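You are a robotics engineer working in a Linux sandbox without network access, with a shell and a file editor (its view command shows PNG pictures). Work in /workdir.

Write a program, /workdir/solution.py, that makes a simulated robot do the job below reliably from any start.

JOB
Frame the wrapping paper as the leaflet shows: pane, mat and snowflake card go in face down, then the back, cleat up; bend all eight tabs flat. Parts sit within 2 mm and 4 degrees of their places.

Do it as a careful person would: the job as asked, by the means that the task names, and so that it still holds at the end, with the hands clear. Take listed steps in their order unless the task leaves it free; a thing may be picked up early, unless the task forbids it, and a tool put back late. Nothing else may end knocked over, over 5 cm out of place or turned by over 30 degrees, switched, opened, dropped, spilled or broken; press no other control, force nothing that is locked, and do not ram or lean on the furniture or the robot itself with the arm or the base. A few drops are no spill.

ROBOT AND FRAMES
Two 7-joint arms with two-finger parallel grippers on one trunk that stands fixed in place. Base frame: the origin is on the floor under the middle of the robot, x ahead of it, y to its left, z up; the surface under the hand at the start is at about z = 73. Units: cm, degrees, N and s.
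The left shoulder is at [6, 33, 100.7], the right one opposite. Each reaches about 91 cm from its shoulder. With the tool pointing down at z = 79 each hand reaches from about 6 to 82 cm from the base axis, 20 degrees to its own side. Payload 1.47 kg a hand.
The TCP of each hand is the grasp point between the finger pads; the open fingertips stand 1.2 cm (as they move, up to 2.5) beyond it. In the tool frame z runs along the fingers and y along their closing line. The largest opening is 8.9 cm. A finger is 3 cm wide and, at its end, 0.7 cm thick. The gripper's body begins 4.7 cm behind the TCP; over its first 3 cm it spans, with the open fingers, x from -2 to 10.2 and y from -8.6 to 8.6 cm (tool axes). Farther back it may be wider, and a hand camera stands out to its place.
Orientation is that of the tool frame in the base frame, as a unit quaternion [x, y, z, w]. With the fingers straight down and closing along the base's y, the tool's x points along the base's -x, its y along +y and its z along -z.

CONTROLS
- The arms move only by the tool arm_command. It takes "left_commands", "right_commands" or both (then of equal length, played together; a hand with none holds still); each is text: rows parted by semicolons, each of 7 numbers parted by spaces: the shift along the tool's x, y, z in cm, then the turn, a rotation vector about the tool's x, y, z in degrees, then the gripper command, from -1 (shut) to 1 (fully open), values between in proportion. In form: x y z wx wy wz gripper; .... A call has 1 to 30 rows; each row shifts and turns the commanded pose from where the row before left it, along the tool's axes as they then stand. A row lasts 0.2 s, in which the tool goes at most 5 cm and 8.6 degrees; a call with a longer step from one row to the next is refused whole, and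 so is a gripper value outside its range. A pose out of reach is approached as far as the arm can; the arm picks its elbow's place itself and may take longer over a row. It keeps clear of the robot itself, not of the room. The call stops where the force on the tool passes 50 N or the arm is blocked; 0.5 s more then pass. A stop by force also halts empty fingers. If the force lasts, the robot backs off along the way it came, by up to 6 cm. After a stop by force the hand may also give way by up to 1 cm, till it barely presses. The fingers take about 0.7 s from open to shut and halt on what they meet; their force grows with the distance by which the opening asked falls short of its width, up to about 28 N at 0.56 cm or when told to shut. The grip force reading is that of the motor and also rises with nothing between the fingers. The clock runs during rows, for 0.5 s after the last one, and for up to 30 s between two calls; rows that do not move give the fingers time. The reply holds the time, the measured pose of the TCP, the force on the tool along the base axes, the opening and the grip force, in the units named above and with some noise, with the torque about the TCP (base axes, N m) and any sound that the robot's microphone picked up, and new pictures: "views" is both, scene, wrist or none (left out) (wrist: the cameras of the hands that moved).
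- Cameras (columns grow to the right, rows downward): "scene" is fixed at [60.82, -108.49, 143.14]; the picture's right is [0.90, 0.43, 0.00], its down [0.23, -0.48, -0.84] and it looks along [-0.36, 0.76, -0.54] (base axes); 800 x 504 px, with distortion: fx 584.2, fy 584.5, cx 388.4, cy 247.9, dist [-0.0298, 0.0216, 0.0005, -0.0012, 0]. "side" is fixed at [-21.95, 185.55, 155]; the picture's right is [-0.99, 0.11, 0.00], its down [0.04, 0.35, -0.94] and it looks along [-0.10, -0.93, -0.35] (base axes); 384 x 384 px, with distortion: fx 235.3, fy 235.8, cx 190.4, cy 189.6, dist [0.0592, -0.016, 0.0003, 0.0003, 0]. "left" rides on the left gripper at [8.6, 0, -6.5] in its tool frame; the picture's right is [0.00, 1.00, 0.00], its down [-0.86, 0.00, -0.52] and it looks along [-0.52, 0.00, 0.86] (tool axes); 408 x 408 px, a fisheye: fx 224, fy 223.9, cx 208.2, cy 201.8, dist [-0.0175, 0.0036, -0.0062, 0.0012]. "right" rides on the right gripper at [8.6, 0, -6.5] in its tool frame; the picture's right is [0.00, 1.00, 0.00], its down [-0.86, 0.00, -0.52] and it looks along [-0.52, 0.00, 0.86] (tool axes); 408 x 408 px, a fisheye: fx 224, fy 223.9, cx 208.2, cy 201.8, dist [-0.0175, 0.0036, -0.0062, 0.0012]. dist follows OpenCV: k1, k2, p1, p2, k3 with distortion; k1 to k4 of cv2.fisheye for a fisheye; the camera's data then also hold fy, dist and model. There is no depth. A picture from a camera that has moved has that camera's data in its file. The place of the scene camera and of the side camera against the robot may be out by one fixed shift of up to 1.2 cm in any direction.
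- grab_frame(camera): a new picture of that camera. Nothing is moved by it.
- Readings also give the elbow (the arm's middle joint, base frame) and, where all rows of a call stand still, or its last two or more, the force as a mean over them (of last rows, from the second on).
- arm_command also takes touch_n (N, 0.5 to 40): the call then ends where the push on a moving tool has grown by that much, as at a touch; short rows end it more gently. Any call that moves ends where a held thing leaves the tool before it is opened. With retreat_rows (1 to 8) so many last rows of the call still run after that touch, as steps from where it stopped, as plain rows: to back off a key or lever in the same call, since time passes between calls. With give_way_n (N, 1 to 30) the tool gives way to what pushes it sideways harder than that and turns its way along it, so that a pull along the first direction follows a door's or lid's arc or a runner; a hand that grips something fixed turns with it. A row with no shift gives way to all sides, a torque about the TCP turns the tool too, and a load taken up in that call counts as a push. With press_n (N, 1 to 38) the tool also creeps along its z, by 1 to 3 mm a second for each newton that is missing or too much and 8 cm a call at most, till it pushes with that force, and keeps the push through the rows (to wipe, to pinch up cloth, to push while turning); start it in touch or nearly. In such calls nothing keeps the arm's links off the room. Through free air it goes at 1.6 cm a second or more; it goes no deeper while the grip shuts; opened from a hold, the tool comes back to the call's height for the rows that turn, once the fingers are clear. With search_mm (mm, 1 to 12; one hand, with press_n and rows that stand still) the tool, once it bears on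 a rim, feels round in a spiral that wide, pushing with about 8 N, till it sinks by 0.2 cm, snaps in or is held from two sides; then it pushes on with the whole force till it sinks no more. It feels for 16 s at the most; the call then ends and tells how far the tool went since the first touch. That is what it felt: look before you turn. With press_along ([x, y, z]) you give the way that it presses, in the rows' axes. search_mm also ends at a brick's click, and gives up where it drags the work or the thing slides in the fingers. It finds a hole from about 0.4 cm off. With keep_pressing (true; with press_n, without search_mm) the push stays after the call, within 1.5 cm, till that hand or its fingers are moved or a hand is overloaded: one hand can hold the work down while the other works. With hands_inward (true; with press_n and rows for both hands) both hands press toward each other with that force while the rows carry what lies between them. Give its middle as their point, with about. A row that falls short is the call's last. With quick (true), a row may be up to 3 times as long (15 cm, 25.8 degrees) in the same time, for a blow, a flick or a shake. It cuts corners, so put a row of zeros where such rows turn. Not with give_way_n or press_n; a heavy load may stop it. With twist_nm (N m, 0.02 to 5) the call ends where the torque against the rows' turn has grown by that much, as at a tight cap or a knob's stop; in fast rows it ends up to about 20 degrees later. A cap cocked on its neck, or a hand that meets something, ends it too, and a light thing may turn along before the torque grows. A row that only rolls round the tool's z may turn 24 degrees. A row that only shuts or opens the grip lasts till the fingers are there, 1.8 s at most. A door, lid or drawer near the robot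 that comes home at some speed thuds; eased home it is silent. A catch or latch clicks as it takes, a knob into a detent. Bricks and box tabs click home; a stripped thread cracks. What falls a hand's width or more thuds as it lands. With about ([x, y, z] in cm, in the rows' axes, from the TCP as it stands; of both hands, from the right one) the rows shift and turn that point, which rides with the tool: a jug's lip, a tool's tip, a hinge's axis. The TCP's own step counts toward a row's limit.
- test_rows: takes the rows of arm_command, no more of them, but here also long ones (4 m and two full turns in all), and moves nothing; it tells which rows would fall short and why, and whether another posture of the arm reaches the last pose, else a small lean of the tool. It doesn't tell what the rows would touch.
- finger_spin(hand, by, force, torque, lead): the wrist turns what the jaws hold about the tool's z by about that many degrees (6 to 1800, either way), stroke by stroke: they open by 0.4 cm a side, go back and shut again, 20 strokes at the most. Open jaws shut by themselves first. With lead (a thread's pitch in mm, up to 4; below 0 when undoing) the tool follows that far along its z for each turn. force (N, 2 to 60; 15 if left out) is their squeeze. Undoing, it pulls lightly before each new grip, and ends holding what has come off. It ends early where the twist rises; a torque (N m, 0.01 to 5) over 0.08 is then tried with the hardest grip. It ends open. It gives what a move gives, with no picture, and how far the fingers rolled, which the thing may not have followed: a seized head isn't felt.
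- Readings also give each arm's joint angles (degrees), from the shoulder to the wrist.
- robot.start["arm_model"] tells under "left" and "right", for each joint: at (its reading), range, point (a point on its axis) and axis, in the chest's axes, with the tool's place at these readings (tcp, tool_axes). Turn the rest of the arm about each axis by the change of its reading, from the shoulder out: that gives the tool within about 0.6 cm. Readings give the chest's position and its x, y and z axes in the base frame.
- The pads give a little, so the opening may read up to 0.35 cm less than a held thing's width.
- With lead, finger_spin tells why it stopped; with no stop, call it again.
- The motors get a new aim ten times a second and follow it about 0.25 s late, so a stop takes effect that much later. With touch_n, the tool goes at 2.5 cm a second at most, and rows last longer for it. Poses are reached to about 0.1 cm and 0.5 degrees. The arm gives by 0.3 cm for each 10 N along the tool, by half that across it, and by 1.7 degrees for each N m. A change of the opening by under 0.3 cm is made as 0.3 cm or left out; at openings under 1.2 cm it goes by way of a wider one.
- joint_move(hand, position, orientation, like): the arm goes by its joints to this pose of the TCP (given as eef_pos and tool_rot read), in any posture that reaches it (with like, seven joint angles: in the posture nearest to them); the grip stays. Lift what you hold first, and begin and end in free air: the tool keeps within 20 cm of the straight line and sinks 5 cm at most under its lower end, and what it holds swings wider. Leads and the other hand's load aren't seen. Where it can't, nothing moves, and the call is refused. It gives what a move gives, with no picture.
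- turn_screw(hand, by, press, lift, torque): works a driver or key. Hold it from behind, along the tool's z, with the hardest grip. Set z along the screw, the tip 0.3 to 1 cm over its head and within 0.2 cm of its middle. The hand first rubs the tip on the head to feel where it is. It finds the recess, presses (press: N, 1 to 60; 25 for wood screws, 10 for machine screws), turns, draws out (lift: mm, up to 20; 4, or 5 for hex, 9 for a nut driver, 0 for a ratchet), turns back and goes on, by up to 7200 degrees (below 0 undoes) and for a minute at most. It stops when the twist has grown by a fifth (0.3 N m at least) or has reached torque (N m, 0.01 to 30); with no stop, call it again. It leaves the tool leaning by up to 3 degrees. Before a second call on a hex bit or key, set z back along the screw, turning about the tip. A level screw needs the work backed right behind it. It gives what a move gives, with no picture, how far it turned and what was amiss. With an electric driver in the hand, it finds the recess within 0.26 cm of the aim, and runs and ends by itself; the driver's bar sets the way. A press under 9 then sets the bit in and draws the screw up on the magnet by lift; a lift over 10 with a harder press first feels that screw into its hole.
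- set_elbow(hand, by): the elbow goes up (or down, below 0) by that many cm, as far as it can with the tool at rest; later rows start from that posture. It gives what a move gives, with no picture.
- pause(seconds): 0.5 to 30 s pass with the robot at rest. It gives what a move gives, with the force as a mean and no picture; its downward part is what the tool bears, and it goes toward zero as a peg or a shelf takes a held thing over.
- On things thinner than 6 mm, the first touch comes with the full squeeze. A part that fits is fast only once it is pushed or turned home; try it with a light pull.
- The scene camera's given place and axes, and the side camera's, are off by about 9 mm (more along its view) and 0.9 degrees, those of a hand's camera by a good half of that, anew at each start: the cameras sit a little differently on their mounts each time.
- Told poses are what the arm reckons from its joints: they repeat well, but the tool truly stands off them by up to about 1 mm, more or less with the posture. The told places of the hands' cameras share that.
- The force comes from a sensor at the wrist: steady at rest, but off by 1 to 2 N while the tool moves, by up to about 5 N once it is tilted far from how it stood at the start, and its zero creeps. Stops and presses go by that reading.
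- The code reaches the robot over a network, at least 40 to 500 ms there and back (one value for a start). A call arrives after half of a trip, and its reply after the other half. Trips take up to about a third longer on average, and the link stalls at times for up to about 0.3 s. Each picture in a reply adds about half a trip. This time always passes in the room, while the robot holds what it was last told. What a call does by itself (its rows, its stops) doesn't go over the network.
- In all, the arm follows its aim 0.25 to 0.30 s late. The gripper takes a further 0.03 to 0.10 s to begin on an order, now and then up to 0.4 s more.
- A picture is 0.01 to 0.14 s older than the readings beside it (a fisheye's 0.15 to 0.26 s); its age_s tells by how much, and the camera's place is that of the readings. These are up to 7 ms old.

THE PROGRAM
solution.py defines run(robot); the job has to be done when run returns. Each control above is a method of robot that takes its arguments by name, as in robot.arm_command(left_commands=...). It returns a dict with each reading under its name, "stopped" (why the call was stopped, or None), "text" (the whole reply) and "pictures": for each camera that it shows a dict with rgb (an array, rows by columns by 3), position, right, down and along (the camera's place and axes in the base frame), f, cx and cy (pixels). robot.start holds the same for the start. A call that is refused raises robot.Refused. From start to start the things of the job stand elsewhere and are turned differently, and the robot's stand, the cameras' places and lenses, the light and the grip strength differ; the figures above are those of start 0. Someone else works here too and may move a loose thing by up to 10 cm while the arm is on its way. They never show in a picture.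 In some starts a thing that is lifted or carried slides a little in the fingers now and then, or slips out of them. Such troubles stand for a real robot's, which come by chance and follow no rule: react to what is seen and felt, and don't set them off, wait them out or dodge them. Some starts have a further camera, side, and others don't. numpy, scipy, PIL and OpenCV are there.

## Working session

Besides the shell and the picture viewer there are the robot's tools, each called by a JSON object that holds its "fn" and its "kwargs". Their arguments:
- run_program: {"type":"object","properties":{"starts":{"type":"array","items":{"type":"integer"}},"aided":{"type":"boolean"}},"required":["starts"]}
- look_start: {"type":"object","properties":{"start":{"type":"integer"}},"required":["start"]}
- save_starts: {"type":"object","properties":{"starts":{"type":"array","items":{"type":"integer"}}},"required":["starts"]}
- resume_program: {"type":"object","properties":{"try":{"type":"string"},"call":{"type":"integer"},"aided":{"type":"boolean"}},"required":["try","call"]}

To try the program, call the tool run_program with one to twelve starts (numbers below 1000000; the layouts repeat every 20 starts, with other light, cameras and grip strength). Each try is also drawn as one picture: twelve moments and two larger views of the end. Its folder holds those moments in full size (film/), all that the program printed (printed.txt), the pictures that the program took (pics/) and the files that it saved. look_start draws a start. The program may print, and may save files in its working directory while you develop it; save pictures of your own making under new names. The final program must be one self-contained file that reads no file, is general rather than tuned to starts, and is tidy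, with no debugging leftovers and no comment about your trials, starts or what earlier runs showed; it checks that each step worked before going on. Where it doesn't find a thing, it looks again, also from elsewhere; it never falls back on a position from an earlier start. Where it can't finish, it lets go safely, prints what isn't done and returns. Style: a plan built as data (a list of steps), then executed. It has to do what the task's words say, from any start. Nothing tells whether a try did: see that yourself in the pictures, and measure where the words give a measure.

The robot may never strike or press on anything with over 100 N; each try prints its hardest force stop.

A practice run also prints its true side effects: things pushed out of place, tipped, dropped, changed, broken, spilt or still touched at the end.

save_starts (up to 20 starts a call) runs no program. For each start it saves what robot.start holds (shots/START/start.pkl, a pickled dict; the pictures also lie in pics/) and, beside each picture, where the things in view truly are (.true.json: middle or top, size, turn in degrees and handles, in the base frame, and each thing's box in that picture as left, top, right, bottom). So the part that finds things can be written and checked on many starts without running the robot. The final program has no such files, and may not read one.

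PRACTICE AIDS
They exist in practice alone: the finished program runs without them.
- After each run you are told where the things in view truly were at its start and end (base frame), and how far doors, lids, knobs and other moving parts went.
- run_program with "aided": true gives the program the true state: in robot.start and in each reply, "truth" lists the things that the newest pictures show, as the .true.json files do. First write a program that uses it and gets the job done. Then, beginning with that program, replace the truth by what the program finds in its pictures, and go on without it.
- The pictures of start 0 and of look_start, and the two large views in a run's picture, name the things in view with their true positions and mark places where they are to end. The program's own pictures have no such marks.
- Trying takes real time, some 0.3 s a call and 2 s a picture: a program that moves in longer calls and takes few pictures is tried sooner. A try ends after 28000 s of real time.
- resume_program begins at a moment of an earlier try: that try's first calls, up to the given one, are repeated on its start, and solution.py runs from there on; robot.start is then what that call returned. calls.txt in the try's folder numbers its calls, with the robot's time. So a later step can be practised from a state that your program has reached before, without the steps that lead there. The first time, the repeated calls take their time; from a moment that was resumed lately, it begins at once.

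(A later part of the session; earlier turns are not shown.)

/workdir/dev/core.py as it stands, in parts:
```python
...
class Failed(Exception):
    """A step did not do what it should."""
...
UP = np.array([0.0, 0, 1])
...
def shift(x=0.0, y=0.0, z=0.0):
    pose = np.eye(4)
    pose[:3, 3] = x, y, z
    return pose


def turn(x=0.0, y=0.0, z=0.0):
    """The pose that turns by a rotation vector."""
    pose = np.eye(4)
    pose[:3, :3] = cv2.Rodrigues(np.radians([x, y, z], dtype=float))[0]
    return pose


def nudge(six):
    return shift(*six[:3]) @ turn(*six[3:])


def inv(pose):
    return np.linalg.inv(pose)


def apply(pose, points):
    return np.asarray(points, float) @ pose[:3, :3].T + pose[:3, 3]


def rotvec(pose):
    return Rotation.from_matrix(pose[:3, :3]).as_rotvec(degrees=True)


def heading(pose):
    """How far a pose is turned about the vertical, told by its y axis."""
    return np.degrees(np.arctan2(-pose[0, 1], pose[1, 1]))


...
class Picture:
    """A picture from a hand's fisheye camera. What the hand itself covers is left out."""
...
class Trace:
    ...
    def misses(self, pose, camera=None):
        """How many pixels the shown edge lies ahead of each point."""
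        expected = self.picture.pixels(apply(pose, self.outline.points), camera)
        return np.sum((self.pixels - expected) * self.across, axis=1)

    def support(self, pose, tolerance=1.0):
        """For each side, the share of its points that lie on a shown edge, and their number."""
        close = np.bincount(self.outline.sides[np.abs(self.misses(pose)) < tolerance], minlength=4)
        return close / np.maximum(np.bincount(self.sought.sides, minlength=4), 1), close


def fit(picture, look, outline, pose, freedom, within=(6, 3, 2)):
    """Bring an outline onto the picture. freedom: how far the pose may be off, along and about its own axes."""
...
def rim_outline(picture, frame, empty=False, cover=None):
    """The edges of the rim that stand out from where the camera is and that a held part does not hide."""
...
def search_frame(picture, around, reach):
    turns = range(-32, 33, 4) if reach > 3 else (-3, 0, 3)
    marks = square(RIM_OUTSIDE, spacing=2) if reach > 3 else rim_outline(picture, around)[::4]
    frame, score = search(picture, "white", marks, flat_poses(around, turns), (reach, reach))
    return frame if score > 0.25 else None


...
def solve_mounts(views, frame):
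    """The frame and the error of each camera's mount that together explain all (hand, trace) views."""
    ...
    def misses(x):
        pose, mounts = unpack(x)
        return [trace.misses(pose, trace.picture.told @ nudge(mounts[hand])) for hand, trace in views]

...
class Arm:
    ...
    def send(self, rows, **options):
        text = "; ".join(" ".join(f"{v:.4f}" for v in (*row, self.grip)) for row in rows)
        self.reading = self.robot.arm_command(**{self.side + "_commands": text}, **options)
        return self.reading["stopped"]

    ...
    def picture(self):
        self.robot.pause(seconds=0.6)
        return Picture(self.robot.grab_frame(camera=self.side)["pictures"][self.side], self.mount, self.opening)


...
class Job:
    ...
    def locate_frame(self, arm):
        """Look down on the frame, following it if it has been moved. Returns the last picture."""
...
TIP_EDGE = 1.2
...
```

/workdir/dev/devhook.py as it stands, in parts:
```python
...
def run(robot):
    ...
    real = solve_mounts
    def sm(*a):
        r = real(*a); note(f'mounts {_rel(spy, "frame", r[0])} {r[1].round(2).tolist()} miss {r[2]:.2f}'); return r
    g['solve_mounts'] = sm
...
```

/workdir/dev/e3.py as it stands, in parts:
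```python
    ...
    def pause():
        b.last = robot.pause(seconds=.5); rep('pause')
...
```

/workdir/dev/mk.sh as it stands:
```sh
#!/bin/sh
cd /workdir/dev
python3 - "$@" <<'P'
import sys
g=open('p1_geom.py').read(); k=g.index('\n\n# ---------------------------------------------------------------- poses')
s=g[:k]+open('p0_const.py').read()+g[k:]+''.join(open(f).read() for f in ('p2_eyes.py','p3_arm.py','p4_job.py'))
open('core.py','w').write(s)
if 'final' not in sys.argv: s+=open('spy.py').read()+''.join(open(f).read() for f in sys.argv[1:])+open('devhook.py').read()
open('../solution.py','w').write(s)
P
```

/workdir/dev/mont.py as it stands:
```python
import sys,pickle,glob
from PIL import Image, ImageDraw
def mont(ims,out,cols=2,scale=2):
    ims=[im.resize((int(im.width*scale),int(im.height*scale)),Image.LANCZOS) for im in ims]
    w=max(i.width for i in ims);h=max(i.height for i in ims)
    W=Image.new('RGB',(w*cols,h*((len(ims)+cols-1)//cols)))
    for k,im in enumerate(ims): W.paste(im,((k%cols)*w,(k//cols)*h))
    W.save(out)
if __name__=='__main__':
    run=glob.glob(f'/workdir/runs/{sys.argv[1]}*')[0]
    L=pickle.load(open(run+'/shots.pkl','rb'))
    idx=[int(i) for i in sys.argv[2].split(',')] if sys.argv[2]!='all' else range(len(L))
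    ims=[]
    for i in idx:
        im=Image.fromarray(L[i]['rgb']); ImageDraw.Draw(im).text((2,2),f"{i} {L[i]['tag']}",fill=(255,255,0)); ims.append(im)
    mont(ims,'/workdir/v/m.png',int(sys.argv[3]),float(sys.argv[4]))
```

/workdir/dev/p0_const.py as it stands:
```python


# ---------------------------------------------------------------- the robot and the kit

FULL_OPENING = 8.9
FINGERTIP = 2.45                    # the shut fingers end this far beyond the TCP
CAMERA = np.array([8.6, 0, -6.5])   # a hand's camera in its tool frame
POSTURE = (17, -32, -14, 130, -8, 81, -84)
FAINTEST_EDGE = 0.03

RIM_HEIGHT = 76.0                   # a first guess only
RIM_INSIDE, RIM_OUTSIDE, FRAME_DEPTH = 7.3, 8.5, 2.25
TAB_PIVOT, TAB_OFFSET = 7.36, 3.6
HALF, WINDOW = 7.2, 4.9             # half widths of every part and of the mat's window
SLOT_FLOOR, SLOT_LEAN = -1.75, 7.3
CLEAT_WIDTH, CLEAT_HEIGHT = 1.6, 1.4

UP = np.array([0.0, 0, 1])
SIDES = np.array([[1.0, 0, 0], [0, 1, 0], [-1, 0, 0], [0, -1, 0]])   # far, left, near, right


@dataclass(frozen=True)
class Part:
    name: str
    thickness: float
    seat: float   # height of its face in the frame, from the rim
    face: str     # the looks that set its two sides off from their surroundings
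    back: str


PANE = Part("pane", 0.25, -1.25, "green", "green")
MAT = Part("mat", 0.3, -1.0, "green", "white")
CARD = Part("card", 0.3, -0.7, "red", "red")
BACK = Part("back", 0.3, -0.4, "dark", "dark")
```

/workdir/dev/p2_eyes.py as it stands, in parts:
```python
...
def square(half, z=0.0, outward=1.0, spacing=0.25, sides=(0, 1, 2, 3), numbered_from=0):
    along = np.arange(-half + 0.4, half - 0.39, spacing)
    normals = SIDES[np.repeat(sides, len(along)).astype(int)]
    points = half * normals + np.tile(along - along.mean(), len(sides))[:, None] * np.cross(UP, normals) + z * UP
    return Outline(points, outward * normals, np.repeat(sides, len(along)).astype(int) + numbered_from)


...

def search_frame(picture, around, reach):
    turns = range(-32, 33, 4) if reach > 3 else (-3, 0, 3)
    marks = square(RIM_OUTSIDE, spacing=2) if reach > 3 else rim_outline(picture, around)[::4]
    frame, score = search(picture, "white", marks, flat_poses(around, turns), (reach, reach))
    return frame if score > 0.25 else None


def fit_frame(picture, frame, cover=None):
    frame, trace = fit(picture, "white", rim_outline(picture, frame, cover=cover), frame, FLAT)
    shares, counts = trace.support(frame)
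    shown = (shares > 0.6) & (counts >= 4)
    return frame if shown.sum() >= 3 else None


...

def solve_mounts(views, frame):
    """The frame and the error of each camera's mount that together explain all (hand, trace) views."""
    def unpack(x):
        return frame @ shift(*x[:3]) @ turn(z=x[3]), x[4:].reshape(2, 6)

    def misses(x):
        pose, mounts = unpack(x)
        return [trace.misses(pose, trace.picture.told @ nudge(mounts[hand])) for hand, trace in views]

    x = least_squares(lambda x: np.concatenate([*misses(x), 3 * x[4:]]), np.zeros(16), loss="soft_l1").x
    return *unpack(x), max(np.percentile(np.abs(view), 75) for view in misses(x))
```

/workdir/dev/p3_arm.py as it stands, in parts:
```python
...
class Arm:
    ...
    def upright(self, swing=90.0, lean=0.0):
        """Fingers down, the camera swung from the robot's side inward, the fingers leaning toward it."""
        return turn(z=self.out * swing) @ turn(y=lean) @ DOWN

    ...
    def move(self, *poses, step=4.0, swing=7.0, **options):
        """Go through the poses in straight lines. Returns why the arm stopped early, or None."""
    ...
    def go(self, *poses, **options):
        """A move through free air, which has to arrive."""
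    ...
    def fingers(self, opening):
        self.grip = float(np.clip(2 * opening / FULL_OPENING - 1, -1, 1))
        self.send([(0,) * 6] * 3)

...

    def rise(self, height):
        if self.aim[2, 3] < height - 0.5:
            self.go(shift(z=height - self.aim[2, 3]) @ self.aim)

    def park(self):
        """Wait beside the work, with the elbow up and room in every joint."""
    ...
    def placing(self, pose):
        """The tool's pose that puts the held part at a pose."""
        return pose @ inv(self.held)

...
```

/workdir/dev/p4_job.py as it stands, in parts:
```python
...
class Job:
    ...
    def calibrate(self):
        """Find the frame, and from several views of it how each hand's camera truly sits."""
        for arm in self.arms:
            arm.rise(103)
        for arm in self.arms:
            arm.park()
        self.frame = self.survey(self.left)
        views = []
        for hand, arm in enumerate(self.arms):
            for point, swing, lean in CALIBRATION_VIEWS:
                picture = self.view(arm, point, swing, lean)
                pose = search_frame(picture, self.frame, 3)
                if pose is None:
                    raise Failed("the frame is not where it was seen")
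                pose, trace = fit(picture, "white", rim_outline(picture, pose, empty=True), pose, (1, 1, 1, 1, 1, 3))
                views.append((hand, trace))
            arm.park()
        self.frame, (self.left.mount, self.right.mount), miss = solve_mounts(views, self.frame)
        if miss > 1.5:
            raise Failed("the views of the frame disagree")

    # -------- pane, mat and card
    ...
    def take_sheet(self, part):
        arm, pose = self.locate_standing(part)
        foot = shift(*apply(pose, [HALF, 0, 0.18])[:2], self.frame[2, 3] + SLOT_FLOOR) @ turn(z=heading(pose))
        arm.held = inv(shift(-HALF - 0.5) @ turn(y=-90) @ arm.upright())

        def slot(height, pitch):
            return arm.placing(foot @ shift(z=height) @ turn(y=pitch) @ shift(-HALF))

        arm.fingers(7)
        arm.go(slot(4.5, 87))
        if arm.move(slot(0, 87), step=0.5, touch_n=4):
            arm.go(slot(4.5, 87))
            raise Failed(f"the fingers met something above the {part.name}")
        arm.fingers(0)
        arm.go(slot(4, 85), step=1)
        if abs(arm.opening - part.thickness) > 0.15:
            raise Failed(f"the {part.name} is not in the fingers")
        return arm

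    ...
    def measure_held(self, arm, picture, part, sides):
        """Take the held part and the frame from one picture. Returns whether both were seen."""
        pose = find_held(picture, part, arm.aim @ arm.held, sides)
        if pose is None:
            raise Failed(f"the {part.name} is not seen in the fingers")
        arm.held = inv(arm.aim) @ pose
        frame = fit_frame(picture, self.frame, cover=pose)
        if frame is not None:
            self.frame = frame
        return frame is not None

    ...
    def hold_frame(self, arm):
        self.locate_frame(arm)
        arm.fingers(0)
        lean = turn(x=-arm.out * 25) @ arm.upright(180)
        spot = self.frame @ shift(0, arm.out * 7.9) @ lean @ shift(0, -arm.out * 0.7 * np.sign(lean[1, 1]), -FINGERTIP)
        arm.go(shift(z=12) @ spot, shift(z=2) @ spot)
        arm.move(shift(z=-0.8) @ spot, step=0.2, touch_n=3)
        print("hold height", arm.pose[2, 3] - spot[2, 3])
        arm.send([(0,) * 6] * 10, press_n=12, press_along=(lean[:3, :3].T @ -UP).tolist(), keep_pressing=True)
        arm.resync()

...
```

```bash
cd /workdir/dev; cat > t5.py <<'E'
import pickle,glob,sys
from core import *
for run in sorted(glob.glob(f'../runs/{sys.argv[1]}*')):
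    L=pickle.load(open(run+'/shots.pkl','rb'))[:11]
    c=[t for p in L for t in p['truth'] if 'picture frame' in t['name']][0]['centre']; F=shift(*c[:2],76.15); views=[]
    for p in L[1:]:
        pic=Picture(p,np.zeros(6),8.9); P=search_frame(pic,F,3)
        P,T=fit(pic,'white',rim_outline(pic,P,empty=True),P,(1,1,1,1,1,3)); views.append((int(p['cam']=='right'),T))
        m=inv(pic.told)@F@inv(P)@pic.told
        if len(sys.argv)>2: print(p['cam'],m[:3,3].round(2),rotvec(m).round(2),T.support(P)[0].round(2),np.median(np.abs(T.misses(P))).round(2))
    Fr,mo,miss=solve_mounts(views,F); print(run[-7:],(Fr[:3,3]-F[:3,3]).round(2),round(heading(Fr),2),mo.round(2).tolist(),[round(float(np.percentile(np.abs(T.misses(Fr,T.picture.told@nudge(mo[h]))),75)),2) for h,T in views])
E
python3 t5.py 013 v
```

```text
left [-0.48 -0.53  0.57] [-0.3   0.19  0.24] [0.98 1.   1.   1.  ] 0.24
left [-0.21 -0.55  0.62] [-0.24 -0.21  0.11] [1.   0.   1.   0.94] 0.22
left [-0.23 -0.55  0.6 ] [-0.18  0.03  0.17] [1. 1. 1. 1.] 0.24
left [-0.25 -0.6   0.58] [-0.22 -0.04  0.15] [0.97 1.   0.   1.  ] 0.22
left [-0.25 -0.5   0.61] [-0.06 -0.15  0.1 ] [1. 1. 1. 1.] 0.25
right [0.09 0.58 0.21] [-0.62  0.37 -0.13] [1. 1. 1. 1.] 0.12
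right [0.16 0.78 0.25] [-0.27  0.44 -0.04] [1.   0.94 1.   0.  ] 0.12
right [0.2  0.63 0.27] [-0.2   0.35 -0.08] [1. 1. 1. 1.] 0.12
right [0.33 0.63 0.19] [-0.26  0.16 -0.26] [1. 1. 0. 1.] 0.01
right [0.23 0.72 0.25] [-0.32  0.3  -0.21] [1. 1. 1. 1.] 0.13
start20 [-0.07  0.06  0.05] 0.07 [[-0.31, -0.55, 0.53, -0.32, 0.09, 0.11], [0.04, 0.63, 0.18, -0.37, 0.55, -0.15]] [0.41, 0.33, 0.36, 0.29, 0.41, 0.17, 0.19, 0.21, 0.17, 0.23]
left [0.05 0.05 0.31] [-0.13  0.68  0.35] [1. 1. 1. 1.] 0.12
left [ 0.38 -0.04  0.47] [-0.09  0.54  0.36] [1.   0.   1.   0.94] 0.12
left [0.55 0.28 0.46] [-0.13  0.5   0.4 ] [1. 1. 1. 1.] 0.12
left [0.5  0.21 0.48] [-0.01  0.47  0.32] [1. 1. 1. 1.] 0.12
left [0.41 0.04 0.44] [0.1  0.54 0.26] [1. 1. 1. 1.] 0.12
right [0.18 0.21 0.22] [-0.54 -0.09  0.2 ] [1. 1. 1. 1.] 0.12
right [0.3  0.43 0.22] [-0.34  0.02  0.28] [1.   0.94 1.   0.  ] 0.14
right [0.43 0.27 0.17] [-0.09 -0.34  0.06] [1. 1. 1. 1.] 0.13
right [0.49 0.23 0.11] [-0.19 -0.29  0.01] [1. 1. 1. 1.] 0.12
right [0.31 0.41 0.27] [-0.23  0.01  0.21] [1. 1. 1. 1.] 0.13
start31 [-0.05  0.15  0.29] 0.21 [[0.11, 0.51, 0.2, 0.39, 1.19, 0.13], [-0.03, 0.22, -0.09, -0.42, 0.48, 0.3]] [0.88, 0.38, 0.57, 0.75, 0.87, 0.97, 0.34, 0.76, 0.65, 0.48]
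```

```bash
cd /workdir/dev; python3 - <<'E'
s=open('p2_eyes.py').read()
s=s[:s.index("def solve_mounts")]+'''def solve_mounts(views, frame, height_known):
    """The frame, and the error of each camera's mount, that explain all views: (hand, told camera, frame as seen)."""
    def unpack(x):
        return frame @ shift(x[0], x[1], 0 if height_known else x[2]) @ turn(z=x[3]), x[4:].reshape(2, 6)

    def misses(x):
        pose, mounts = unpack(x)
        errors = [inv(pose) @ camera @ nudge(mounts[hand]) @ inv(camera) @ seen for hand, camera, seen in views]
        return np.array([[*error[:3, 3], *rotvec(error) * 0.7] for error in errors])

    x = least_squares(lambda x: np.r_[misses(x).ravel(), 0.15 * x[4:]], np.zeros(16)).x
    return *unpack(x), np.abs(misses(x)).max()
'''
s=s.replace('''def search_frame(picture, around, reach):
    turns = range(-32, 33, 4) if reach > 3 else (-3, 0, 3)
    marks = square(RIM_OUTSIDE, spacing=2) if reach > 3 else rim_outline(picture, around)[::4]
''','''def search_frame(picture, around, reach, cover=None):
    turns = range(-32, 33, 4) if reach > 3 else (-3, 0, 3)
    marks = square(RIM_OUTSIDE, spacing=2) if reach > 3 else rim_outline(picture, around, cover=cover)[::3]
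''')
open('p2_eyes.py','w').write(s)
s=open('p4_job.py').read()
s=s.replace('''                pose, trace = fit(picture, "white", rim_outline(picture, pose, empty=True), pose, (1, 1, 1, 1, 1, 3))
                views.append((hand, trace))
            arm.park()
        self.frame, (self.left.mount, self.right.mount), miss = solve_mounts(views, self.frame)
        if miss > 1.5:
            raise Failed("the views of the frame disagree")
''','''                pose = fit(picture, "white", rim_outline(picture, pose, empty=True), pose, (1, 1, 1, 1, 1, 3))[0]
                views.append((hand, picture.camera, pose))
            if arm is self.left:
                arm.park()
        self.frame, _, miss = solve_mounts(views, self.frame, height_known=False)
        if miss > 0.6:
            raise Failed("the views of the frame disagree")
        self.right.fingers(0)
        rim = self.frame @ shift(-RIM_MIDDLE, 0, FINGERTIP) @ self.right.upright()
        self.frame = shift(z=self.right.feel(rim, 0.8)) @ self.frame
        self.right.rise(90)
        self.right.fingers(FULL_OPENING)
        self.right.park()
        self.frame, (self.left.mount, self.right.mount), _ = solve_mounts(views, self.frame, height_known=True)
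''')
s=s.replace('''        foot = shift(*apply(pose, [HALF, 0, 0.18])[:2], self.frame[2, 3] + SLOT_FLOOR) @ turn(z=heading(pose))
''','''        pivot = shift(*apply(pose, [HALF - 1, 0, 0])[:2], self.frame[2, 3] + SLOT_FLOOR + 1) @ turn(z=heading(pose))
''')
s=s.replace('''        def slot(height, pitch):
            return arm.placing(foot @ shift(z=height) @ turn(y=pitch) @ shift(-HALF))

        arm.fingers(7)
        arm.go(slot(4.5, 87))
        if arm.move(slot(0, 87), step=0.5, touch_n=4):
            arm.go(slot(4.5, 87))
            raise Failed(f"the fingers met something above the {part.name}")
        arm.fingers(0)
        arm.go(slot(4, 85), step=1)
''','''        way_out = [arm.placing(pivot @ turn(y=pitch) @ shift(1 - HALF - height))
                   for height, pitch in ((0, 94), (1.2, 92.5), (2.5, 90), (4, 87))]
        arm.fingers(7)
        arm.go(way_out[-1])
        if arm.move(*way_out[-2::-1], step=0.5, touch_n=4):
            arm.go(way_out[-1])
            raise Failed(f"the fingers met something above the {part.name}")
        arm.fingers(0)
        arm.go(*way_out[1:], step=0.7)
''')
s=s.replace('''        frame = fit_frame(picture, self.frame, cover=pose)
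''','''        frame = search_frame(picture, self.frame, 1.5, cover=pose)
        frame = frame if frame is None else fit_frame(picture, frame, cover=pose)
''')
s=s.replace("shift(0, arm.out * 7.9)","shift(0, arm.out * RIM_MIDDLE)")
open('p4_job.py','w').write(s)
s=open('p0_const.py').read()
s=s.replace("RIM_INSIDE, RIM_OUTSIDE, FRAME_DEPTH = 7.3, 8.5, 2.25","RIM_INSIDE, RIM_MIDDLE, RIM_OUTSIDE, FRAME_DEPTH = 7.3, 7.9, 8.5, 2.25")
open('p0_const.py','w').write(s)
s=open('p3_arm.py').read()
s=s.replace('''    def rise(self''','''    def feel(self, pose, within, force=3):
        """Come down onto something that is expected at a pose. Returns how much higher it was met."""
        self.go(shift(z=within + 2) @ pose)
        if self.move(shift(z=-within) @ pose, step=0.2, touch_n=force) in (None, "out of reach"):
            raise Failed(f"the {self.side} hand felt nothing")
        return self.pose[2, 3] - pose[2, 3]

    def rise(self''')
open('p3_arm.py','w').write(s)
s=open('devhook.py').read()
s=s.replace("def sm(*a):\n        r = real(*a)","def sm(*a, **k):\n        r = real(*a, **k)")
open('devhook.py','w').write(s)
s=open('t5.py').read()
s=s.replace("views.append((int(p['cam']=='right'),T))","views.append((int(p['cam']=='right'),pic.camera,P))")
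s=s[:s.index("    Fr,mo,miss")]+"    for hk in (False,True):\n        Fr,mo,miss=solve_mounts(views,F,hk); print(run[-7:],(Fr[:3,3]-F[:3,3]).round(2),round(heading(Fr),2),mo.round(2).tolist(),round(miss,2))\n"
open('t5.py','w').write(s)
E
./mk.sh; python3 t5.py 013; grep -v pause ../runs/013_start31/moves.txt | cut -c1-150 | grep -A40 'find_back' | grep -E '#|PIC' | head -30;  grep -v pause ../runs/013_start31/moves.txt | cut -c1-250 | tail -18 | head -9
```

```text
start20 [-0.08  0.07  0.13] -0.08 [[-0.26, -0.46, 0.48, -0.2, -0.05, 0.23], [0.14, 0.67, 0.1, -0.33, 0.3, -0.07]] 0.19
start20 [-0.06  0.07  0.  ] -0.08 [[-0.27, -0.49, 0.61, -0.2, -0.05, 0.23], [0.15, 0.64, 0.22, -0.33, 0.3, -0.07]] 0.19
start31 [-0.02  0.17  0.14] 0.02 [[0.36, 0.24, 0.31, -0.05, 0.55, 0.3], [0.3, 0.25, 0.05, -0.28, -0.13, 0.13]] 0.18
start31 [-0.01  0.17  0.  ] 0.02 [[0.35, 0.2, 0.45, -0.05, 0.55, 0.31], [0.31, 0.21, 0.18, -0.28, -0.12, 0.13]] 0.18
  # find_back back [58.98, -24.14, 74.34] h74.91 true [59.0, -24.3, 74.7] y165.0 t0 0.2s
169 PIC 32 right 
  # find_back back [58.95, -24.24, 74.34] h75.04 true [59.0, -24.3, 74.7] y165.0 t0 0.1s
177 PIC 33 right 
  # find_held back [62.8, 4.38, 80.19] h2.57 true [62.9, 4.2, 80.5] y-88.0 t0 0.0s
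  # fit_frame frame [62.95, 6.71, 76.44] h2.78 true [61.1, 6.5, 75.0] y-88.0 t0 0.0s
181 PIC 34 right 
  # find_held back [63.01, 4.22, 79.89] h2.55 true [63.1, 4.0, 80.3] y-88.0 t0 0.0s
  # fit_frame frame [62.94, 6.71, 76.44] h2.78 true [61.1, 6.5, 75.0] y-88.0 t0 0.0s
  # PRINT back height 2.24
188 PIC 35 right 
  # search_frame frame [60.94, 6.71, 76.44] h2.78 true [61.2, 6.5, 75.0] y-88.0 t0 0.0s
  # fit_frame frame [61.15, 6.66, 76.44] h2.50 true [61.2, 6.5, 75.0] y-88.0 t0 0.0s
194 PIC 36 left 
  # search_frame frame [63.15, 6.66, 76.44] h2.50 true [61.2, 6.5, 75.0] y-88.0 t0 0.0s
  # fit_frame frame [63.01, 6.78, 76.44] h2.83 true [61.2, 6.5, 75.0] y-88.0 t0 0.0s
  # PRINT hold height 0.71
202 PIC 37 right 
  # fit_frame frame NONE 0.0s
210 t314.3 arm_c r [70.32, 3.56, 83.56] F[0.1, 0.4, 0.5] w0.0 q[27, 53, 6, 62, -14, 51, 35]  
211 t316.4 arm_c r [67.43, -1.73, 83.6] F[0.1, 0.5, 0.1] w0.0 q[23, 41, 6, 83, -15, 41, 35]  
212 t317.8 arm_c r [67.52, -1.86, 81.6] F[0.4, -1.5, 1.2] w0.0 q[24, 43, 5, 84, -15, 39, 35]  
213 t320.3 arm_c r [67.97, -0.74, 81.66] F[5.1, -11.9, 2.4] w0.0 q[26, 45, 4, 80, -16, 41, 37]  
  # EXC Traceback (most recent call last):
  File "solution.py", line 750, in run
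    try: _run(spy)
         ~~~~^^^^^
  File "solution.py", line 692, in run
```

{"fn": "run_program", "kwargs": {"starts": [20,31], "aided": true}}

```text
start 20: the program ran to its end; ended at 448 s after 227 calls; force stops 0; side effects: none; picture: runs/015_start20/film.png
truly, at the start (base frame, cm): clear pane middle [45.3, 20.0, 81.5], turned -90.0 degrees; green window mat middle [60.3, 20.0, 81.5], turned -90.0 degrees; snowflake paper card middle [62.3, -26.0, 81.5], turned -90.0 degrees; cleated frame back middle [50.6, -33.7, 74.7], turned 68.0 degrees; white picture frame middle [52.4, -3.0, 75.0], turned -90.0 degrees; picture project board middle [60.4, -3.0, 75.1], turned -90.0 degrees; peppermint box middle [38.0, 48.0, 74.4], turned -180.0 degrees
truly, at the end (base frame, cm): clear pane middle [52.9, -3.0, 75.0], turned -92.0 degrees; green window mat middle [53.0, -3.0, 75.3], turned -92.0 degrees; snowflake paper card middle [52.9, -3.0, 75.6], turned -92.0 degrees; cleated frame back middle [52.9, -2.9, 76.6], turned 88.0 degrees; white picture frame middle [52.8, -3.0, 75.0], turned -92.0 degrees; near right white frame tab middle [45.9, -6.4, 76.3], turned to 13.2 degrees (shut 0.0, open 100.0); far right white frame tab middle [59.5, -6.8, 76.3], turned to 14.9 degrees (shut 0.0, open 100.0); lower right white frame tab middle [49.0, -9.7, 76.1], turned to -0.0 degrees (shut 0.0, open 100.0); picture project board middle [60.4, -3.0, 75.1], turned -90.0 degrees; upper right white frame tab middle [56.2, -9.9, 76.1], turned to -0.0 degrees (shut 0.0, open 100.0); picture leaflet middle [77.5, -3.0, 87.2], turned -90.0 degrees
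truly, parts that move: upper right white frame tab turns from 0 (shut) to 100 (open) degrees: 95 at the start, -0 to 95 on the way, -0 at the end; lower right white frame tab turns from 0 (shut) to 100 (open) degrees: 95 at the start, -0 to 95 on the way, -0 at the end; far left white frame tab turns from 0 (shut) to 100 (open) degrees: 95 at the start, 95 to 95 on the way, 95 at the end; upper left white frame tab turns from 0 (shut) to 100 (open) degrees: 95 at the start, 95 to 95 on the way, 95 at the end; far right white frame tab turns from 0 (shut) to 100 (open) degrees: 95 at the start, 14.7 to 95 on the way, 14.9 at the end; near right white frame tab turns from 0 (shut) to 100 (open) degrees: 95 at the start, 8.9 to 95 on the way, 13.2 at the end; near left white frame tab turns from 0 (shut) to 100 (open) degrees: 95 at the start, 95 to 95 on the way, 95 at the end; lower left white frame tab turns from 0 (shut) to 100 (open) degrees: 95 at the start, 95 to 95 on the way, 95 at the end
"solution.py", line 684, in bend_tabs
    holder.rise(100)
    ~~~~~~~~~~~^^^^^
  File "solution.py", line 402, in rise
    self.go(shift(z=height - self.aim[2, 3]) @ self.aim)
    ~~~~~~~^^^^^^^^^^^^^^^^^^^^^^^^^^^^^^^^^^^^^^^^^^^^^
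  File "solution.py", line 378, in go
    raise Failed(f"the {self.side} arm did not arrive: {stopped}")
<run_path>.Failed: the left arm did not arrive: out of reach

start 31: the program ran to its end; ended at 361 s after 221 calls; force stops 0; side effects: none; picture: runs/015_start31/film.png
truly, at the start (base frame, cm): clear pane middle [55.3, 30.0, 81.5], turned -90.0 degrees; green window mat middle [70.3, 30.0, 81.5], turned -90.0 degrees; snowflake paper card middle [72.3, -16.0, 81.5], turned -90.0 degrees; cleated frame back middle [59.7, -23.8, 74.7], turned 163.0 degrees; white picture frame middle [62.4, 7.0, 75.0], turned -90.0 degrees; picture project board middle [70.4, 7.0, 75.1], turned -90.0 degrees
truly, at the end (base frame, cm): clear pane middle [62.6, 7.2, 75.0], turned -92.0 degrees; green window mat middle [62.6, 7.2, 75.3], turned -92.0 degrees; snowflake paper card middle [62.6, 7.0, 75.6], turned -92.0 degrees; cleated frame back middle [62.5, 7.1, 76.6], turned -92.0 degrees; white picture frame middle [62.5, 7.1, 75.0], turned -92.0 degrees; near right white frame tab middle [55.6, 3.8, 76.1], turned to -0.0 degrees (shut 0.0, open 100.0); lower right white frame tab middle [58.7, 0.5, 76.1], turned to -0.0 degrees (shut 0.0, open 100.0); upper right white frame tab middle [65.9, 0.2, 76.1], turned to -0.0 degrees (shut 0.0, open 100.0); picture project board middle [70.4, 7.0, 75.1], turned -90.0 degrees; picture leaflet middle [87.5, 7.0, 87.2], turned -90.0 degrees
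truly, parts that move: upper right white frame tab turns from 0 (shut) to 100 (open) degrees: 95 at the start, -0 to 95 on the way, -0 at the end; near right white frame tab turns from 0 (shut) to 100 (open) degrees: 95 at the start, -0 to 95 on the way, -0 at the end; lower right white frame tab turns from 0 (shut) to 100 (open) degrees: 95 at the start, -0 to 95 on the way, -0 at the end; far right white frame tab turns from 0 (shut) to 100 (open) degrees: 95 at the start, 95 to 95 on the way, 95 at the end; far left white frame tab turns from 0 (shut) to 100 (open) degrees: 95 at the start, 95 to 95 on the way, 95 at the end; upper left white frame tab turns from 0 (shut) to 100 (open) degrees: 95 at the start, 95 to 95 on the way, 95 at the end; near left white frame tab turns from 0 (shut) to 100 (open) degrees: 95 at the start, 95 to 95 on the way, 95 at the end; lower left white frame tab turns from 0 (shut) to 100 (open) degrees: 95 at the start, 95 to 95 on the way, 95 at the end
"solution.py", line 684, in bend_tabs
    holder.rise(100)
    ~~~~~~~~~~~^^^^^
  File "solution.py", line 402, in rise
    self.go(shift(z=height - self.aim[2, 3]) @ self.aim)
    ~~~~~~~^^^^^^^^^^^^^^^^^^^^^^^^^^^^^^^^^^^^^^^^^^^^^
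  File "solution.py", line 378, in go
    raise Failed(f"the {self.side} arm did not arrive: {stopped}")
<run_path>.Failed: the left arm did not arrive: out of reach
```

```bash
cd /workdir; cat > dev/lg.sh <<'E'
#!/bin/sh
# lg.sh RUNGLOB : notes and stops only
for d in /workdir/runs/$1*; do echo "== $d"; grep -E '^  #|stopped|REFUSED|Error|Failed' $d/moves.txt | grep -v search_frame | grep -vE "^[0-9]+ t[0-9.]+ pause" | sed -E 's/ q\[[^]]*\]//; s/ [0-9.]+s$//; s/^  # //; s/; the commanded.*//' | cut -c1-${2:-130}; done
E
chmod +x dev/lg.sh; dev/lg.sh 015
```

```text
== /workdir/runs/015_start20
mounts [52.32, -2.93, 76.24] h-0.19 true [52.4, -3.0, 75.0] y-90.0 t0 [[-0.24, -0.49, 0.52, -0.25, -0.1, 0.29], [0.14, 0.67, 0.16,
41 t81.1 arm_c r [44.37, -2.95, 78.62] F[0.2, 0.3, 0.3] w0.0 stopped in row 16 (right hand): the force on the tool changed by as m
mounts [52.32, -2.93, 76.17] h-0.19 true [52.4, -3.0, 75.0] y-90.0 t0 [[-0.24, -0.51, 0.58, -0.25, -0.1, 0.29], [0.15, 0.66, 0.22,
find_standing pane [45.39, 20.02, 81.62] h-0.17 true [45.3, 20.0, 81.5] y-90.0 t97
find_standing pane [45.41, 20.01, 81.62] h-0.02 true [45.3, 20.0, 81.5] y-90.0 t97
find_held pane [48.26, -2.84, 82.45] h-0.19 true [48.3, -2.9, 82.4] y-90.0 t22
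fit_frame frame [52.36, -2.89, 76.17] h-0.22 true [52.4, -3.0, 75.0] y-90.0 t0
find_held pane [49.68, -2.83, 81.18] h-0.14 true [49.7, -2.9, 81.2] y-90.0 t22
fit_frame frame [52.36, -2.87, 76.17] h-0.28 true [52.4, -3.0, 75.0] y-90.0 t0
fit_frame frame [52.78, -2.89, 76.17] h-0.46 true [52.8, -2.9, 75.0] y-90.0 t0
find_standing mat NONE
find_standing mat [60.57, 20.08, 80.97] h-0.57 true [60.3, 20.0, 81.5] y-90.0 t98
find_standing mat [60.48, 20.07, 81.04] h-0.46 true [60.3, 20.0, 81.5] y-90.0 t98
find_held mat [49.15, -2.91, 82.33] h-1.23 true [49.2, -3.0, 82.2] y-91.0 t23
fit_frame frame [52.76, -2.83, 76.17] h-0.48 true [52.8, -2.9, 75.0] y-90.0 t0
find_held mat [50.14, -2.76, 81.23] h-0.13 true [50.2, -2.8, 81.1] y-90.0 t22
fit_frame frame [52.76, -2.84, 76.17] h-0.42 true [52.8, -2.9, 75.0] y-90.0 t0
find_held mat [50.19, -2.83, 81.19] h-0.71 true [50.2, -2.9, 81.1] y-90.0 t22
fit_frame frame [52.75, -2.84, 76.17] h-0.48 true [52.8, -2.9, 75.0] y-90.0 t0
fit_frame frame [52.81, -2.86, 76.17] h-0.44 true [52.9, -2.9, 75.0] y-90.0 t0
find_standing card NONE
find_standing card [62.54, -26.04, 81.57] h0.31 true [62.3, -26.0, 81.5] y-90.0 t97
find_standing card [62.43, -25.94, 81.69] h-0.81 true [62.3, -26.0, 81.5] y-90.0 t97
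find_held card [48.52, -2.84, 82.31] h-0.71 true [48.7, -2.9, 82.5] y-90.0 t22
fit_frame frame [52.81, -2.86, 76.17] h-0.52 true [52.9, -2.9, 75.0] y-90.0 t0
find_held card [50.22, -2.87, 81.2] h-0.74 true [50.3, -2.9, 81.5] y-90.0 t22
fit_frame frame [52.81, -2.84, 76.17] h-0.54 true [52.9, -2.9, 75.0] y-90.0 t0
fit_frame frame [52.76, -2.88, 76.17] h-0.39 true [52.9, -2.9, 75.0] y-90.0 t0
find_back back [50.47, -33.64, 74.07] h158.09 true [50.6, -33.7, 74.7] y68.0 t0
find_back back [50.51, -33.63, 74.07] h-21.76 true [50.6, -33.7, 74.7] y68.0 t0
find_held back [52.72, -5.4, 79.82] h-0.53 true [52.8, -5.4, 80.4] y90.0 t0
fit_frame frame [52.79, -2.94, 76.17] h-0.34 true [52.9, -2.9, 75.0] y-90.0 t0
find_held back [52.81, -5.48, 79.68] h-0.23 true [52.9, -5.5, 80.3] y90.0 t0
fit_frame frame [52.81, -2.93, 76.17] h-0.40 true [52.9, -2.9, 75.0] y-90.0 t0
179 t342.9 arm_c r [52.84, -2.78, 78.83] F[0.2, 0.2, 0.3] w1.58 stopped in row 14 (right hand): the force on the tool changed by a
PRINT back height 0.12
fit_frame frame [52.75, -2.86, 76.17] h-0.41 true [52.9, -2.9, 75.0] y-90.0 t0
fit_frame frame [52.82, -2.87, 76.17] h-0.43 true [52.9, -2.9, 75.0] y-90.0 t0
193 t373.0 arm_c l [52.89, 5.52, 78.58] F[0.8, -1.4, -0.2] w0.0 stopped in row 13 (left hand): the force on the tool changed by as
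PRINT hold height -0.11
fit_frame frame [52.96, -3.05, 76.17] h-1.09 true [53.1, -3.1, 75.0] y-91.0 t0
200 t391.2 arm_c r [50.4, -8.06, 78.72] F[-0.5, 0.0, 1.0] w0.0 stopped in row 16 (right hand): the force on the tool changed by as
PRINT level -0.03
205 t400.5 arm_c r [59.98, -6.75, 79.06] F[0.0, 0.2, 1.5] w0.0 stopped in row 5 (right hand): the force on the tool changed by as 
PRINT tab height 0.24
210 t411.7 arm_c r [56.76, -9.67, 78.87] F[-0.4, 0.2, 1.6] w0.0 stopped in row 6 (right hand): the force on the tool changed by as
PRINT tab height 0.05
215 t422.9 arm_c r [49.57, -9.57, 78.89] F[-0.7, -0.2, 1.5] w0.0 stopped in row 7 (right hand): the force on the tool changed by a
PRINT tab height 0.07
220 t434.6 arm_c r [46.85, -6.48, 78.98] F[-1.0, -0.1, 1.0] w0.0 stopped in row 6 (right hand): the force on the tool changed by a
PRINT tab height 0.16
EXC Traceback (most recent call last):
    raise Failed(f"the {self.side} arm did not arrive: {stopped}")
<run_path>.Failed: the left arm did not arrive: out of reach
== /workdir/runs/015_start31
mounts [62.38, 7.17, 76.3] h-0.11 true [62.4, 7.0, 75.0] y-90.0 t0 [[0.36, 0.26, 0.3, -0.06, 0.49, 0.41], [0.3, 0.25, 0.04, -0.27,
42 t64.5 arm_c r [54.38, 7.2, 78.72] F[0.4, 0.4, 1.0] w0.0 stopped in row 18 (right hand): the force on the tool changed by as muc
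mounts [62.38, 7.17, 76.27] h-0.11 true [62.5, 7.1, 75.0] y-90.0 t0 [[0.36, 0.25, 0.33, -0.06, 0.49, 0.41], [0.31, 0.24, 0.07, -0.
find_standing pane [55.4, 30.12, 81.86] h-0.22 true [55.3, 30.0, 81.5] y-90.0 t97
find_standing pane [55.39, 30.14, 81.86] h-0.34 true [55.3, 30.0, 81.5] y-90.0 t97
find_held pane [58.31, 7.16, 82.59] h-0.72 true [58.4, 7.0, 82.5] y-91.0 t22
fit_frame frame [62.4, 7.22, 76.27] h-0.16 true [62.5, 7.1, 75.0] y-90.0 t0
find_held pane [59.78, 7.27, 81.28] h0.07 true [59.8, 7.1, 81.2] y-90.0 t22
fit_frame frame [62.41, 7.22, 76.27] h-0.14 true [62.5, 7.1, 75.0] y-90.0 t0
fit_frame frame [62.57, 7.29, 76.27] h-0.19 true [62.5, 7.1, 75.0] y-90.0 t0
find_standing mat [70.73, 29.95, 81.58] h5.00 true [70.3, 30.0, 81.5] y-90.0 t98
find_standing mat [70.43, 30.22, 81.29] h-0.17 true [70.3, 30.0, 81.5] y-90.0 t98
find_held mat [58.33, 7.29, 82.79] h-0.78 true [58.4, 7.2, 82.6] y-91.0 t22
fit_frame frame [62.46, 7.25, 76.27] h-0.23 true [62.5, 7.1, 75.0] y-90.0 t0
find_held mat [59.83, 7.25, 81.3] h-0.14 true [59.9, 7.1, 81.0] y-90.0 t22
fit_frame frame [62.46, 7.25, 76.27] h-0.20 true [62.5, 7.1, 75.0] y-90.0 t0
fit_frame frame [62.6, 7.31, 76.27] h-0.26 true [62.6, 7.1, 75.0] y-90.0 t0
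find_standing card NONE
find_standing card [72.56, -15.89, 81.65] h0.51 true [72.3, -16.0, 81.5] y-90.0 t97
find_standing card [72.49, -15.79, 81.66] h-1.20 true [72.3, -16.0, 81.5] y-90.0 t97
find_held card [58.37, 7.41, 82.41] h-0.20 true [58.4, 7.2, 82.5] y-90.0 t22
fit_frame frame [62.62, 7.3, 76.27] h-0.32 true [62.6, 7.1, 75.0] y-90.0 t0
find_held card [60.04, 7.31, 81.23] h-0.36 true [60.0, 7.1, 81.3] y-90.0 t22
fit_frame frame NONE
fit_frame frame [62.46, 7.21, 76.27] h-0.26 true [62.6, 7.1, 75.0] y-90.0 t0
find_back back [59.56, -23.6, 74.17] h72.54 true [59.7, -23.8, 74.7] y163.0 t0
find_back back [59.64, -23.72, 74.17] h-107.43 true [59.7, -23.8, 74.7] y163.0 t0
find_held back [62.61, 4.86, 79.76] h-0.75 true [62.6, 4.8, 80.3] y-91.0 t0
fit_frame frame [62.56, 7.17, 76.27] h-0.21 true [62.6, 7.1, 75.0] y-90.0 t0
find_held back [62.49, 4.63, 79.73] h-0.12 true [62.5, 4.5, 80.3] y-90.0 t0
fit_frame frame [62.53, 7.16, 76.27] h-0.23 true [62.6, 7.1, 75.0] y-90.0 t0
173 t270.5 arm_c r [62.44, 7.05, 78.89] F[0.0, 0.4, 0.8] w1.6 stopped in row 14 (right hand): the force on the tool changed by as 
PRINT back height -0.04
fit_frame frame [62.48, 7.25, 76.27] h-0.25 true [62.6, 7.1, 75.0] y-90.0 t0
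fit_frame frame [62.57, 7.31, 76.27] h-0.28 true [62.6, 7.1, 75.0] y-90.0 t0
187 t298.9 arm_c l [62.56, 15.53, 78.58] F[1.4, 0.0, 0.3] w0.0 stopped in row 13 (left hand): the force on the tool changed by as 
PRINT hold height -0.21
fit_frame frame [62.76, 7.01, 76.27] h-0.46 true [62.8, 7.0, 75.0] y-90.0 t0
194 t313.9 arm_c r [60.24, 2.01, 78.8] F[0.3, 0.3, 0.7] w0.0 stopped in row 17 (right hand): the force on the tool changed by as m
PRINT level -0.05
199 t321.7 arm_c r [70.23, 3.2, 79.2] F[1.0, 0.4, 0.3] w0.0 stopped in row 8 (right hand): the force on the tool changed by as muc
PRINT tab height 0.30
204 t330.3 arm_c r [66.64, 0.5, 78.98] F[0.5, 0.6, 1.0] w0.0 stopped in row 9 (right hand): the force on the tool changed by as mu
PRINT tab height 0.08
209 t339.3 arm_c r [59.48, 0.6, 78.95] F[0.2, 0.0, 1.4] w0.0 stopped in row 8 (right hand): the force on the tool changed by as mu
PRINT tab height 0.05
214 t350.3 arm_c r [56.75, 3.44, 78.96] F[0.5, 0.7, 1.2] w0.0 stopped in row 8 (right hand): the force on the tool changed by as m
PRINT tab height 0.06
EXC Traceback (most recent call last):
    raise Failed(f"the {self.side} arm did not arrive: {stopped}")
<run_path>.Failed: the left arm did not arrive: out of reach
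```

```bash
cd /workdir; sed -n '/^186 /,$p' runs/015_start31/moves.txt | grep -vE "^  #|^[0-9]+ t[0-9.]+ pause r" | cut -c1-125 | head -42; python3 dev/mont.py 015_start31 37,38 2 1.5
```

```text
186 t295.7 arm_c l [62.6, 15.55, 80.72] F[1.6, 0.0, 0.4] w0.0 q[24, 34, -16, 100, 46, 51, -21]  
187 t298.9 arm_c l [62.56, 15.53, 78.58] F[1.4, 0.0, 0.3] w0.0 q[23, 36, -15, 100, 47, 49, -22] stopped in row 13 (left hand)
188 t301.5 arm_c l [62.71, 15.48, 78.56] F[-2.8, 0.6, 11.3] w0.0 q[23, 36, -15, 100, 47, 49, -23]  
189 t303.1 arm_c r [37.96, -34.03, 106.0] F[-0.2, 0.3, 0.0] w0.0 q[16, -32, -13, 130, -7, 81, -84]  
190 t307.5 arm_c r [59.06, 2.33, 90.99] F[0.3, 0.7, 0.2] w0.0 q[27, 27, 10, 94, -18, 48, 47]  
191 t308.7 pause l [62.73, 15.48, 78.56] F[-1.0, 0.9, 11.9] w0.0 q[23, 36, -15, 100, 47, 49, -23]  
192 PIC 33 right 
193 t310.1 arm_c r [60.3, 2.06, 81.47] F[-0.1, 0.3, 0.3] w0.0 q[28, 36, 7, 95, -21, 37, 50]  
194 t313.9 arm_c r [60.24, 2.01, 78.8] F[0.3, 0.3, 0.7] w0.0 q[28, 39, 6, 96, -22, 34, 51] stopped in row 17 (right hand): th
195 t314.9 arm_c r [60.26, 2.02, 81.46] F[0.0, 0.5, 0.1] w0.0 q[28, 36, 7, 95, -21, 37, 50]  
196 t316.2 arm_c r [71.37, 3.33, 81.3] F[-0.1, 0.6, 0.4] w0.0 q[26, 59, 7, 56, -17, 53, 39]  
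197 t317.6 arm_c r [71.41, 3.31, 79.24] F[0.1, 0.5, 0.2] w0.0 q[27, 60, 7, 56, -17, 51, 40]  
198 t319.6 arm_c r [70.17, 2.99, 79.37] F[6.1, -1.5, 0.1] w0.0 q[27, 56, 6, 63, -18, 47, 42]  
199 t321.7 arm_c r [70.23, 3.2, 79.2] F[1.0, 0.4, 0.3] w0.0 q[27, 57, 6, 64, -18, 47, 42] stopped in row 8 (right hand): the 
200 t322.9 arm_c r [69.79, 3.37, 81.37] F[-0.4, 0.4, 0.0] w0.0 q[27, 55, 7, 63, -18, 50, 41]  
201 t324.1 arm_c r [66.7, -1.77, 81.46] F[0.1, 0.4, 0.1] w0.0 q[23, 42, 7, 85, -18, 40, 41]  
202 t325.6 arm_c r [66.66, -1.74, 79.28] F[0.2, 0.4, 0.2] w0.0 q[23, 44, 6, 85, -19, 38, 42]  
203 t328.0 arm_c r [66.68, 0.44, 79.38] F[-0.2, 0.4, 1.9] w0.0 q[25, 47, 6, 81, -19, 40, 43]  
204 t330.3 arm_c r [66.64, 0.5, 78.98] F[0.5, 0.6, 1.0] w0.0 q[25, 47, 6, 81, -19, 39, 43] stopped in row 9 (right hand): the
205 t331.5 arm_c r [66.69, 0.27, 81.39] F[-0.1, 0.2, -0.4] w0.0 q[25, 44, 6, 81, -18, 41, 42]  
206 t333.3 arm_c r [59.6, -1.65, 81.48] F[-0.1, 0.5, 0.1] w0.0 q[26, 32, 6, 103, -20, 34, 47]  
207 t334.8 arm_c r [59.49, -1.64, 79.37] F[-0.1, 0.4, 0.2] w0.0 q[27, 34, 5, 103, -20, 31, 48]  
208 t337.2 arm_c r [59.57, 0.52, 79.41] F[1.0, -0.7, 1.4] w0.0 q[29, 36, 5, 100, -20, 33, 49]  
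209 t339.3 arm_c r [59.48, 0.6, 78.95] F[0.2, 0.0, 1.4] w0.0 q[29, 36, 5, 100, -21, 32, 50] stopped in row 8 (right hand): th
210 t341.4 arm_c r [59.52, 0.37, 81.31] F[-0.1, 0.5, -0.1] w0.0 q[28, 33, 5, 100, -20, 35, 48]  
211 t342.8 arm_c r [52.45, 3.47, 81.45] F[-0.1, 0.6, 0.2] w0.0 q[35, 27, 5, 110, -22, 33, 58]  
212 t344.2 arm_c r [52.51, 3.49, 79.33] F[0.0, 0.6, -0.1] w0.0 q[35, 30, 4, 110, -23, 30, 59]  
213 t348.2 arm_c r [56.69, 3.44, 79.42] F[-1.2, 0.2, 1.5] w0.0 q[33, 35, 4, 101, -22, 33, 54]  
214 t350.3 arm_c r [56.75, 3.44, 78.96] F[0.5, 0.7, 1.2] w0.0 q[33, 35, 4, 101, -22, 32, 55] stopped in row 8 (right hand): t
215 t351.5 arm_c r [56.57, 3.49, 81.39] F[-0.2, 0.3, 0.0] w0.0 q[33, 32, 5, 101, -21, 35, 54]  
216 t352.8 arm_c r [59.21, 2.01, 90.92] F[-0.1, 0.9, 0.3] w0.0 q[29, 26, 7, 94, -16, 47, 46]  
217 t353.9 pause l [62.86, 15.61, 78.56] F[-0.3, 1.6, 11.5] w0.0 q[23, 36, -15, 100, 47, 49, -23]  
218 PIC 34 right 
219 t355.6 arm_c r [58.12, -10.96, 102.97] F[0.1, -0.1, 0.2] w0.0 q[19, 6, 6, 103, -8, 57, 29]  
220 t358.7 joint r [37.97, -33.96, 105.93] F[0.0, 0.1, 0.2] w0.0 q[17, -32, -14, 130, -7, 81, -83]  
221 t360.5 arm_c l [62.62, 15.36, 99.08] F[1.0, 0.2, -0.5] w0.0 q[24, 20, -19, 90, 33, 70, -5]  
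  File "solution.py", line 766, in run
    try: _run(spy)
         ~~~~^^^^^
  File "solution.py", line 708, in run
    action(job, *arguments)
    ~~~~~~^^^^^^^^^^^^^^^^^Traceback (most recent call last):
  File "/workdir/dev/mont.py", line 15, in <module>
    im=Image.fromarray(L[i]['rgb']); ImageDraw.Draw(im).text((2,2),f"{i} {L[i]['tag']}",fill=(255,255,0)); ims.append(im)
                       ~^^^
IndexError: list index out of range
```

View /workdir/v/m.png

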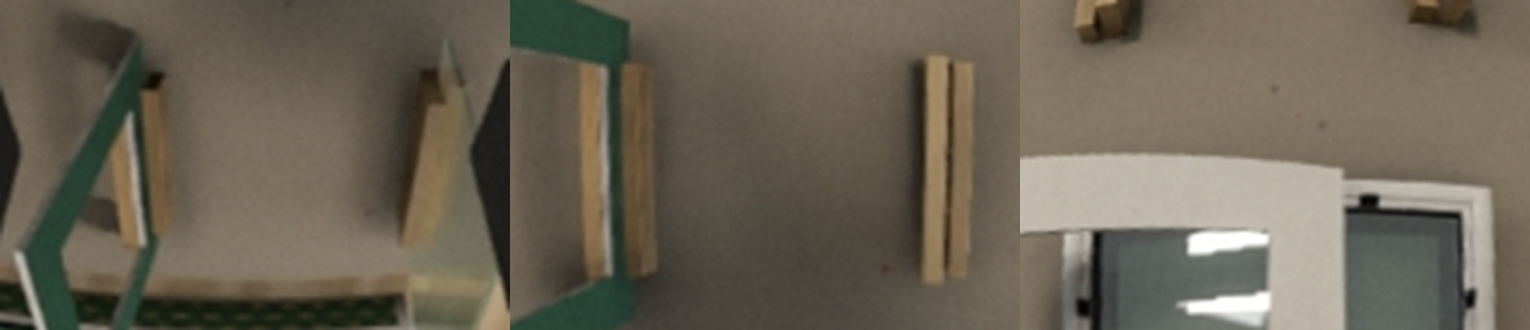

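```bash
cd /workdir; grep -nE "^(17[4-9]|18[0-3])[ :.]" runs/015_start31/calls.txt | cut -c1-110; cat > dev/e8.py <<'E'
def run(robot):
    J = Job(robot); K = robot.known
    J.left.mount = np.array([0.36, 0.25, 0.33, -0.06, 0.49, 0.41]); J.right.mount = np.array([0.31, 0.24, 0.07, -0.27, -0.12, 0.13])
    J.frame = shift(62.5, 7.2, 76.27)
    def state(n):
        robot.grab_frame(camera='right'); t = K.get(n + ' white frame tab', {}); f = K['white picture frame']
        return f"tab {t.get('now')} frame {f['centre'][:2]} {f['yaw']}"
    H, W = J.left, J.right
    J.locate_frame(H); H.fingers(0)
    lean = turn(x=-25) @ H.upright(180)
    spot = J.frame @ shift(0, RIM_MIDDLE) @ lean @ shift(0, -0.7 * np.sign(lean[1, 1]), -FINGERTIP)
    H.go(shift(z=12) @ spot); H.feel(spot, .8)
    H.send([(0,) * 6] * 10, press_n=28, press_along=(lean[:3, :3].T @ -UP).tolist(), keep_pressing=True)
    W.fingers(0); tool = W.upright(180, 15) @ shift(TIP_EDGE, 0, -FINGERTIP)
    tip = lambda x, y, z: J.frame @ shift(x, y, z) @ tool
    W.go(tip(-5, -18, 24), tip(-4, -5, 12)); J.frame = fit_frame(W.picture(), J.frame)
    for name, y, h in (('far right', -3.6, .4), ('far left', 3.6, .8)):
        W.go(tip(8.4, y, 3.5)); W.go(tip(8.4, y, h), step=.6)
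        for x in np.arange(8.0, 6.0, -.2):
            W.move(tip(x, y, h)); W.reading = robot.pause(seconds=.5)
            print(round(x, 1), (inv(J.frame) @ W.pose @ inv(tool))[:3, 3].round(2), W.force, state(name))
        for z in np.arange(h - .2, -.5, -.2):
            W.move(tip(6.5, y, z)); W.reading = robot.pause(seconds=.5)
            print('z', round(z, 1), (inv(J.frame) @ W.pose @ inv(tool))[:3, 3].round(2), W.force, state(name))
        W.move(tip(6.5, y, 3.5))
        break
    W.go(tip(-4, -5, 12)); W.picture(); robot.grab_frame(camera='scene')
E
dev/mk.sh e8.py
```

```text
174:174 272.1 s arm_command
175:175 274.2 s arm_command
176:176 276.2 s arm_command
177:177 277.4 s pause
178:178 277.4 s grab_frame
179:179 279.1 s arm_command
180:180 282.8 s arm_command
181:181 284.7 s joint_move
182:182 287.9 s arm_command
183:183 289.1 s pause
```

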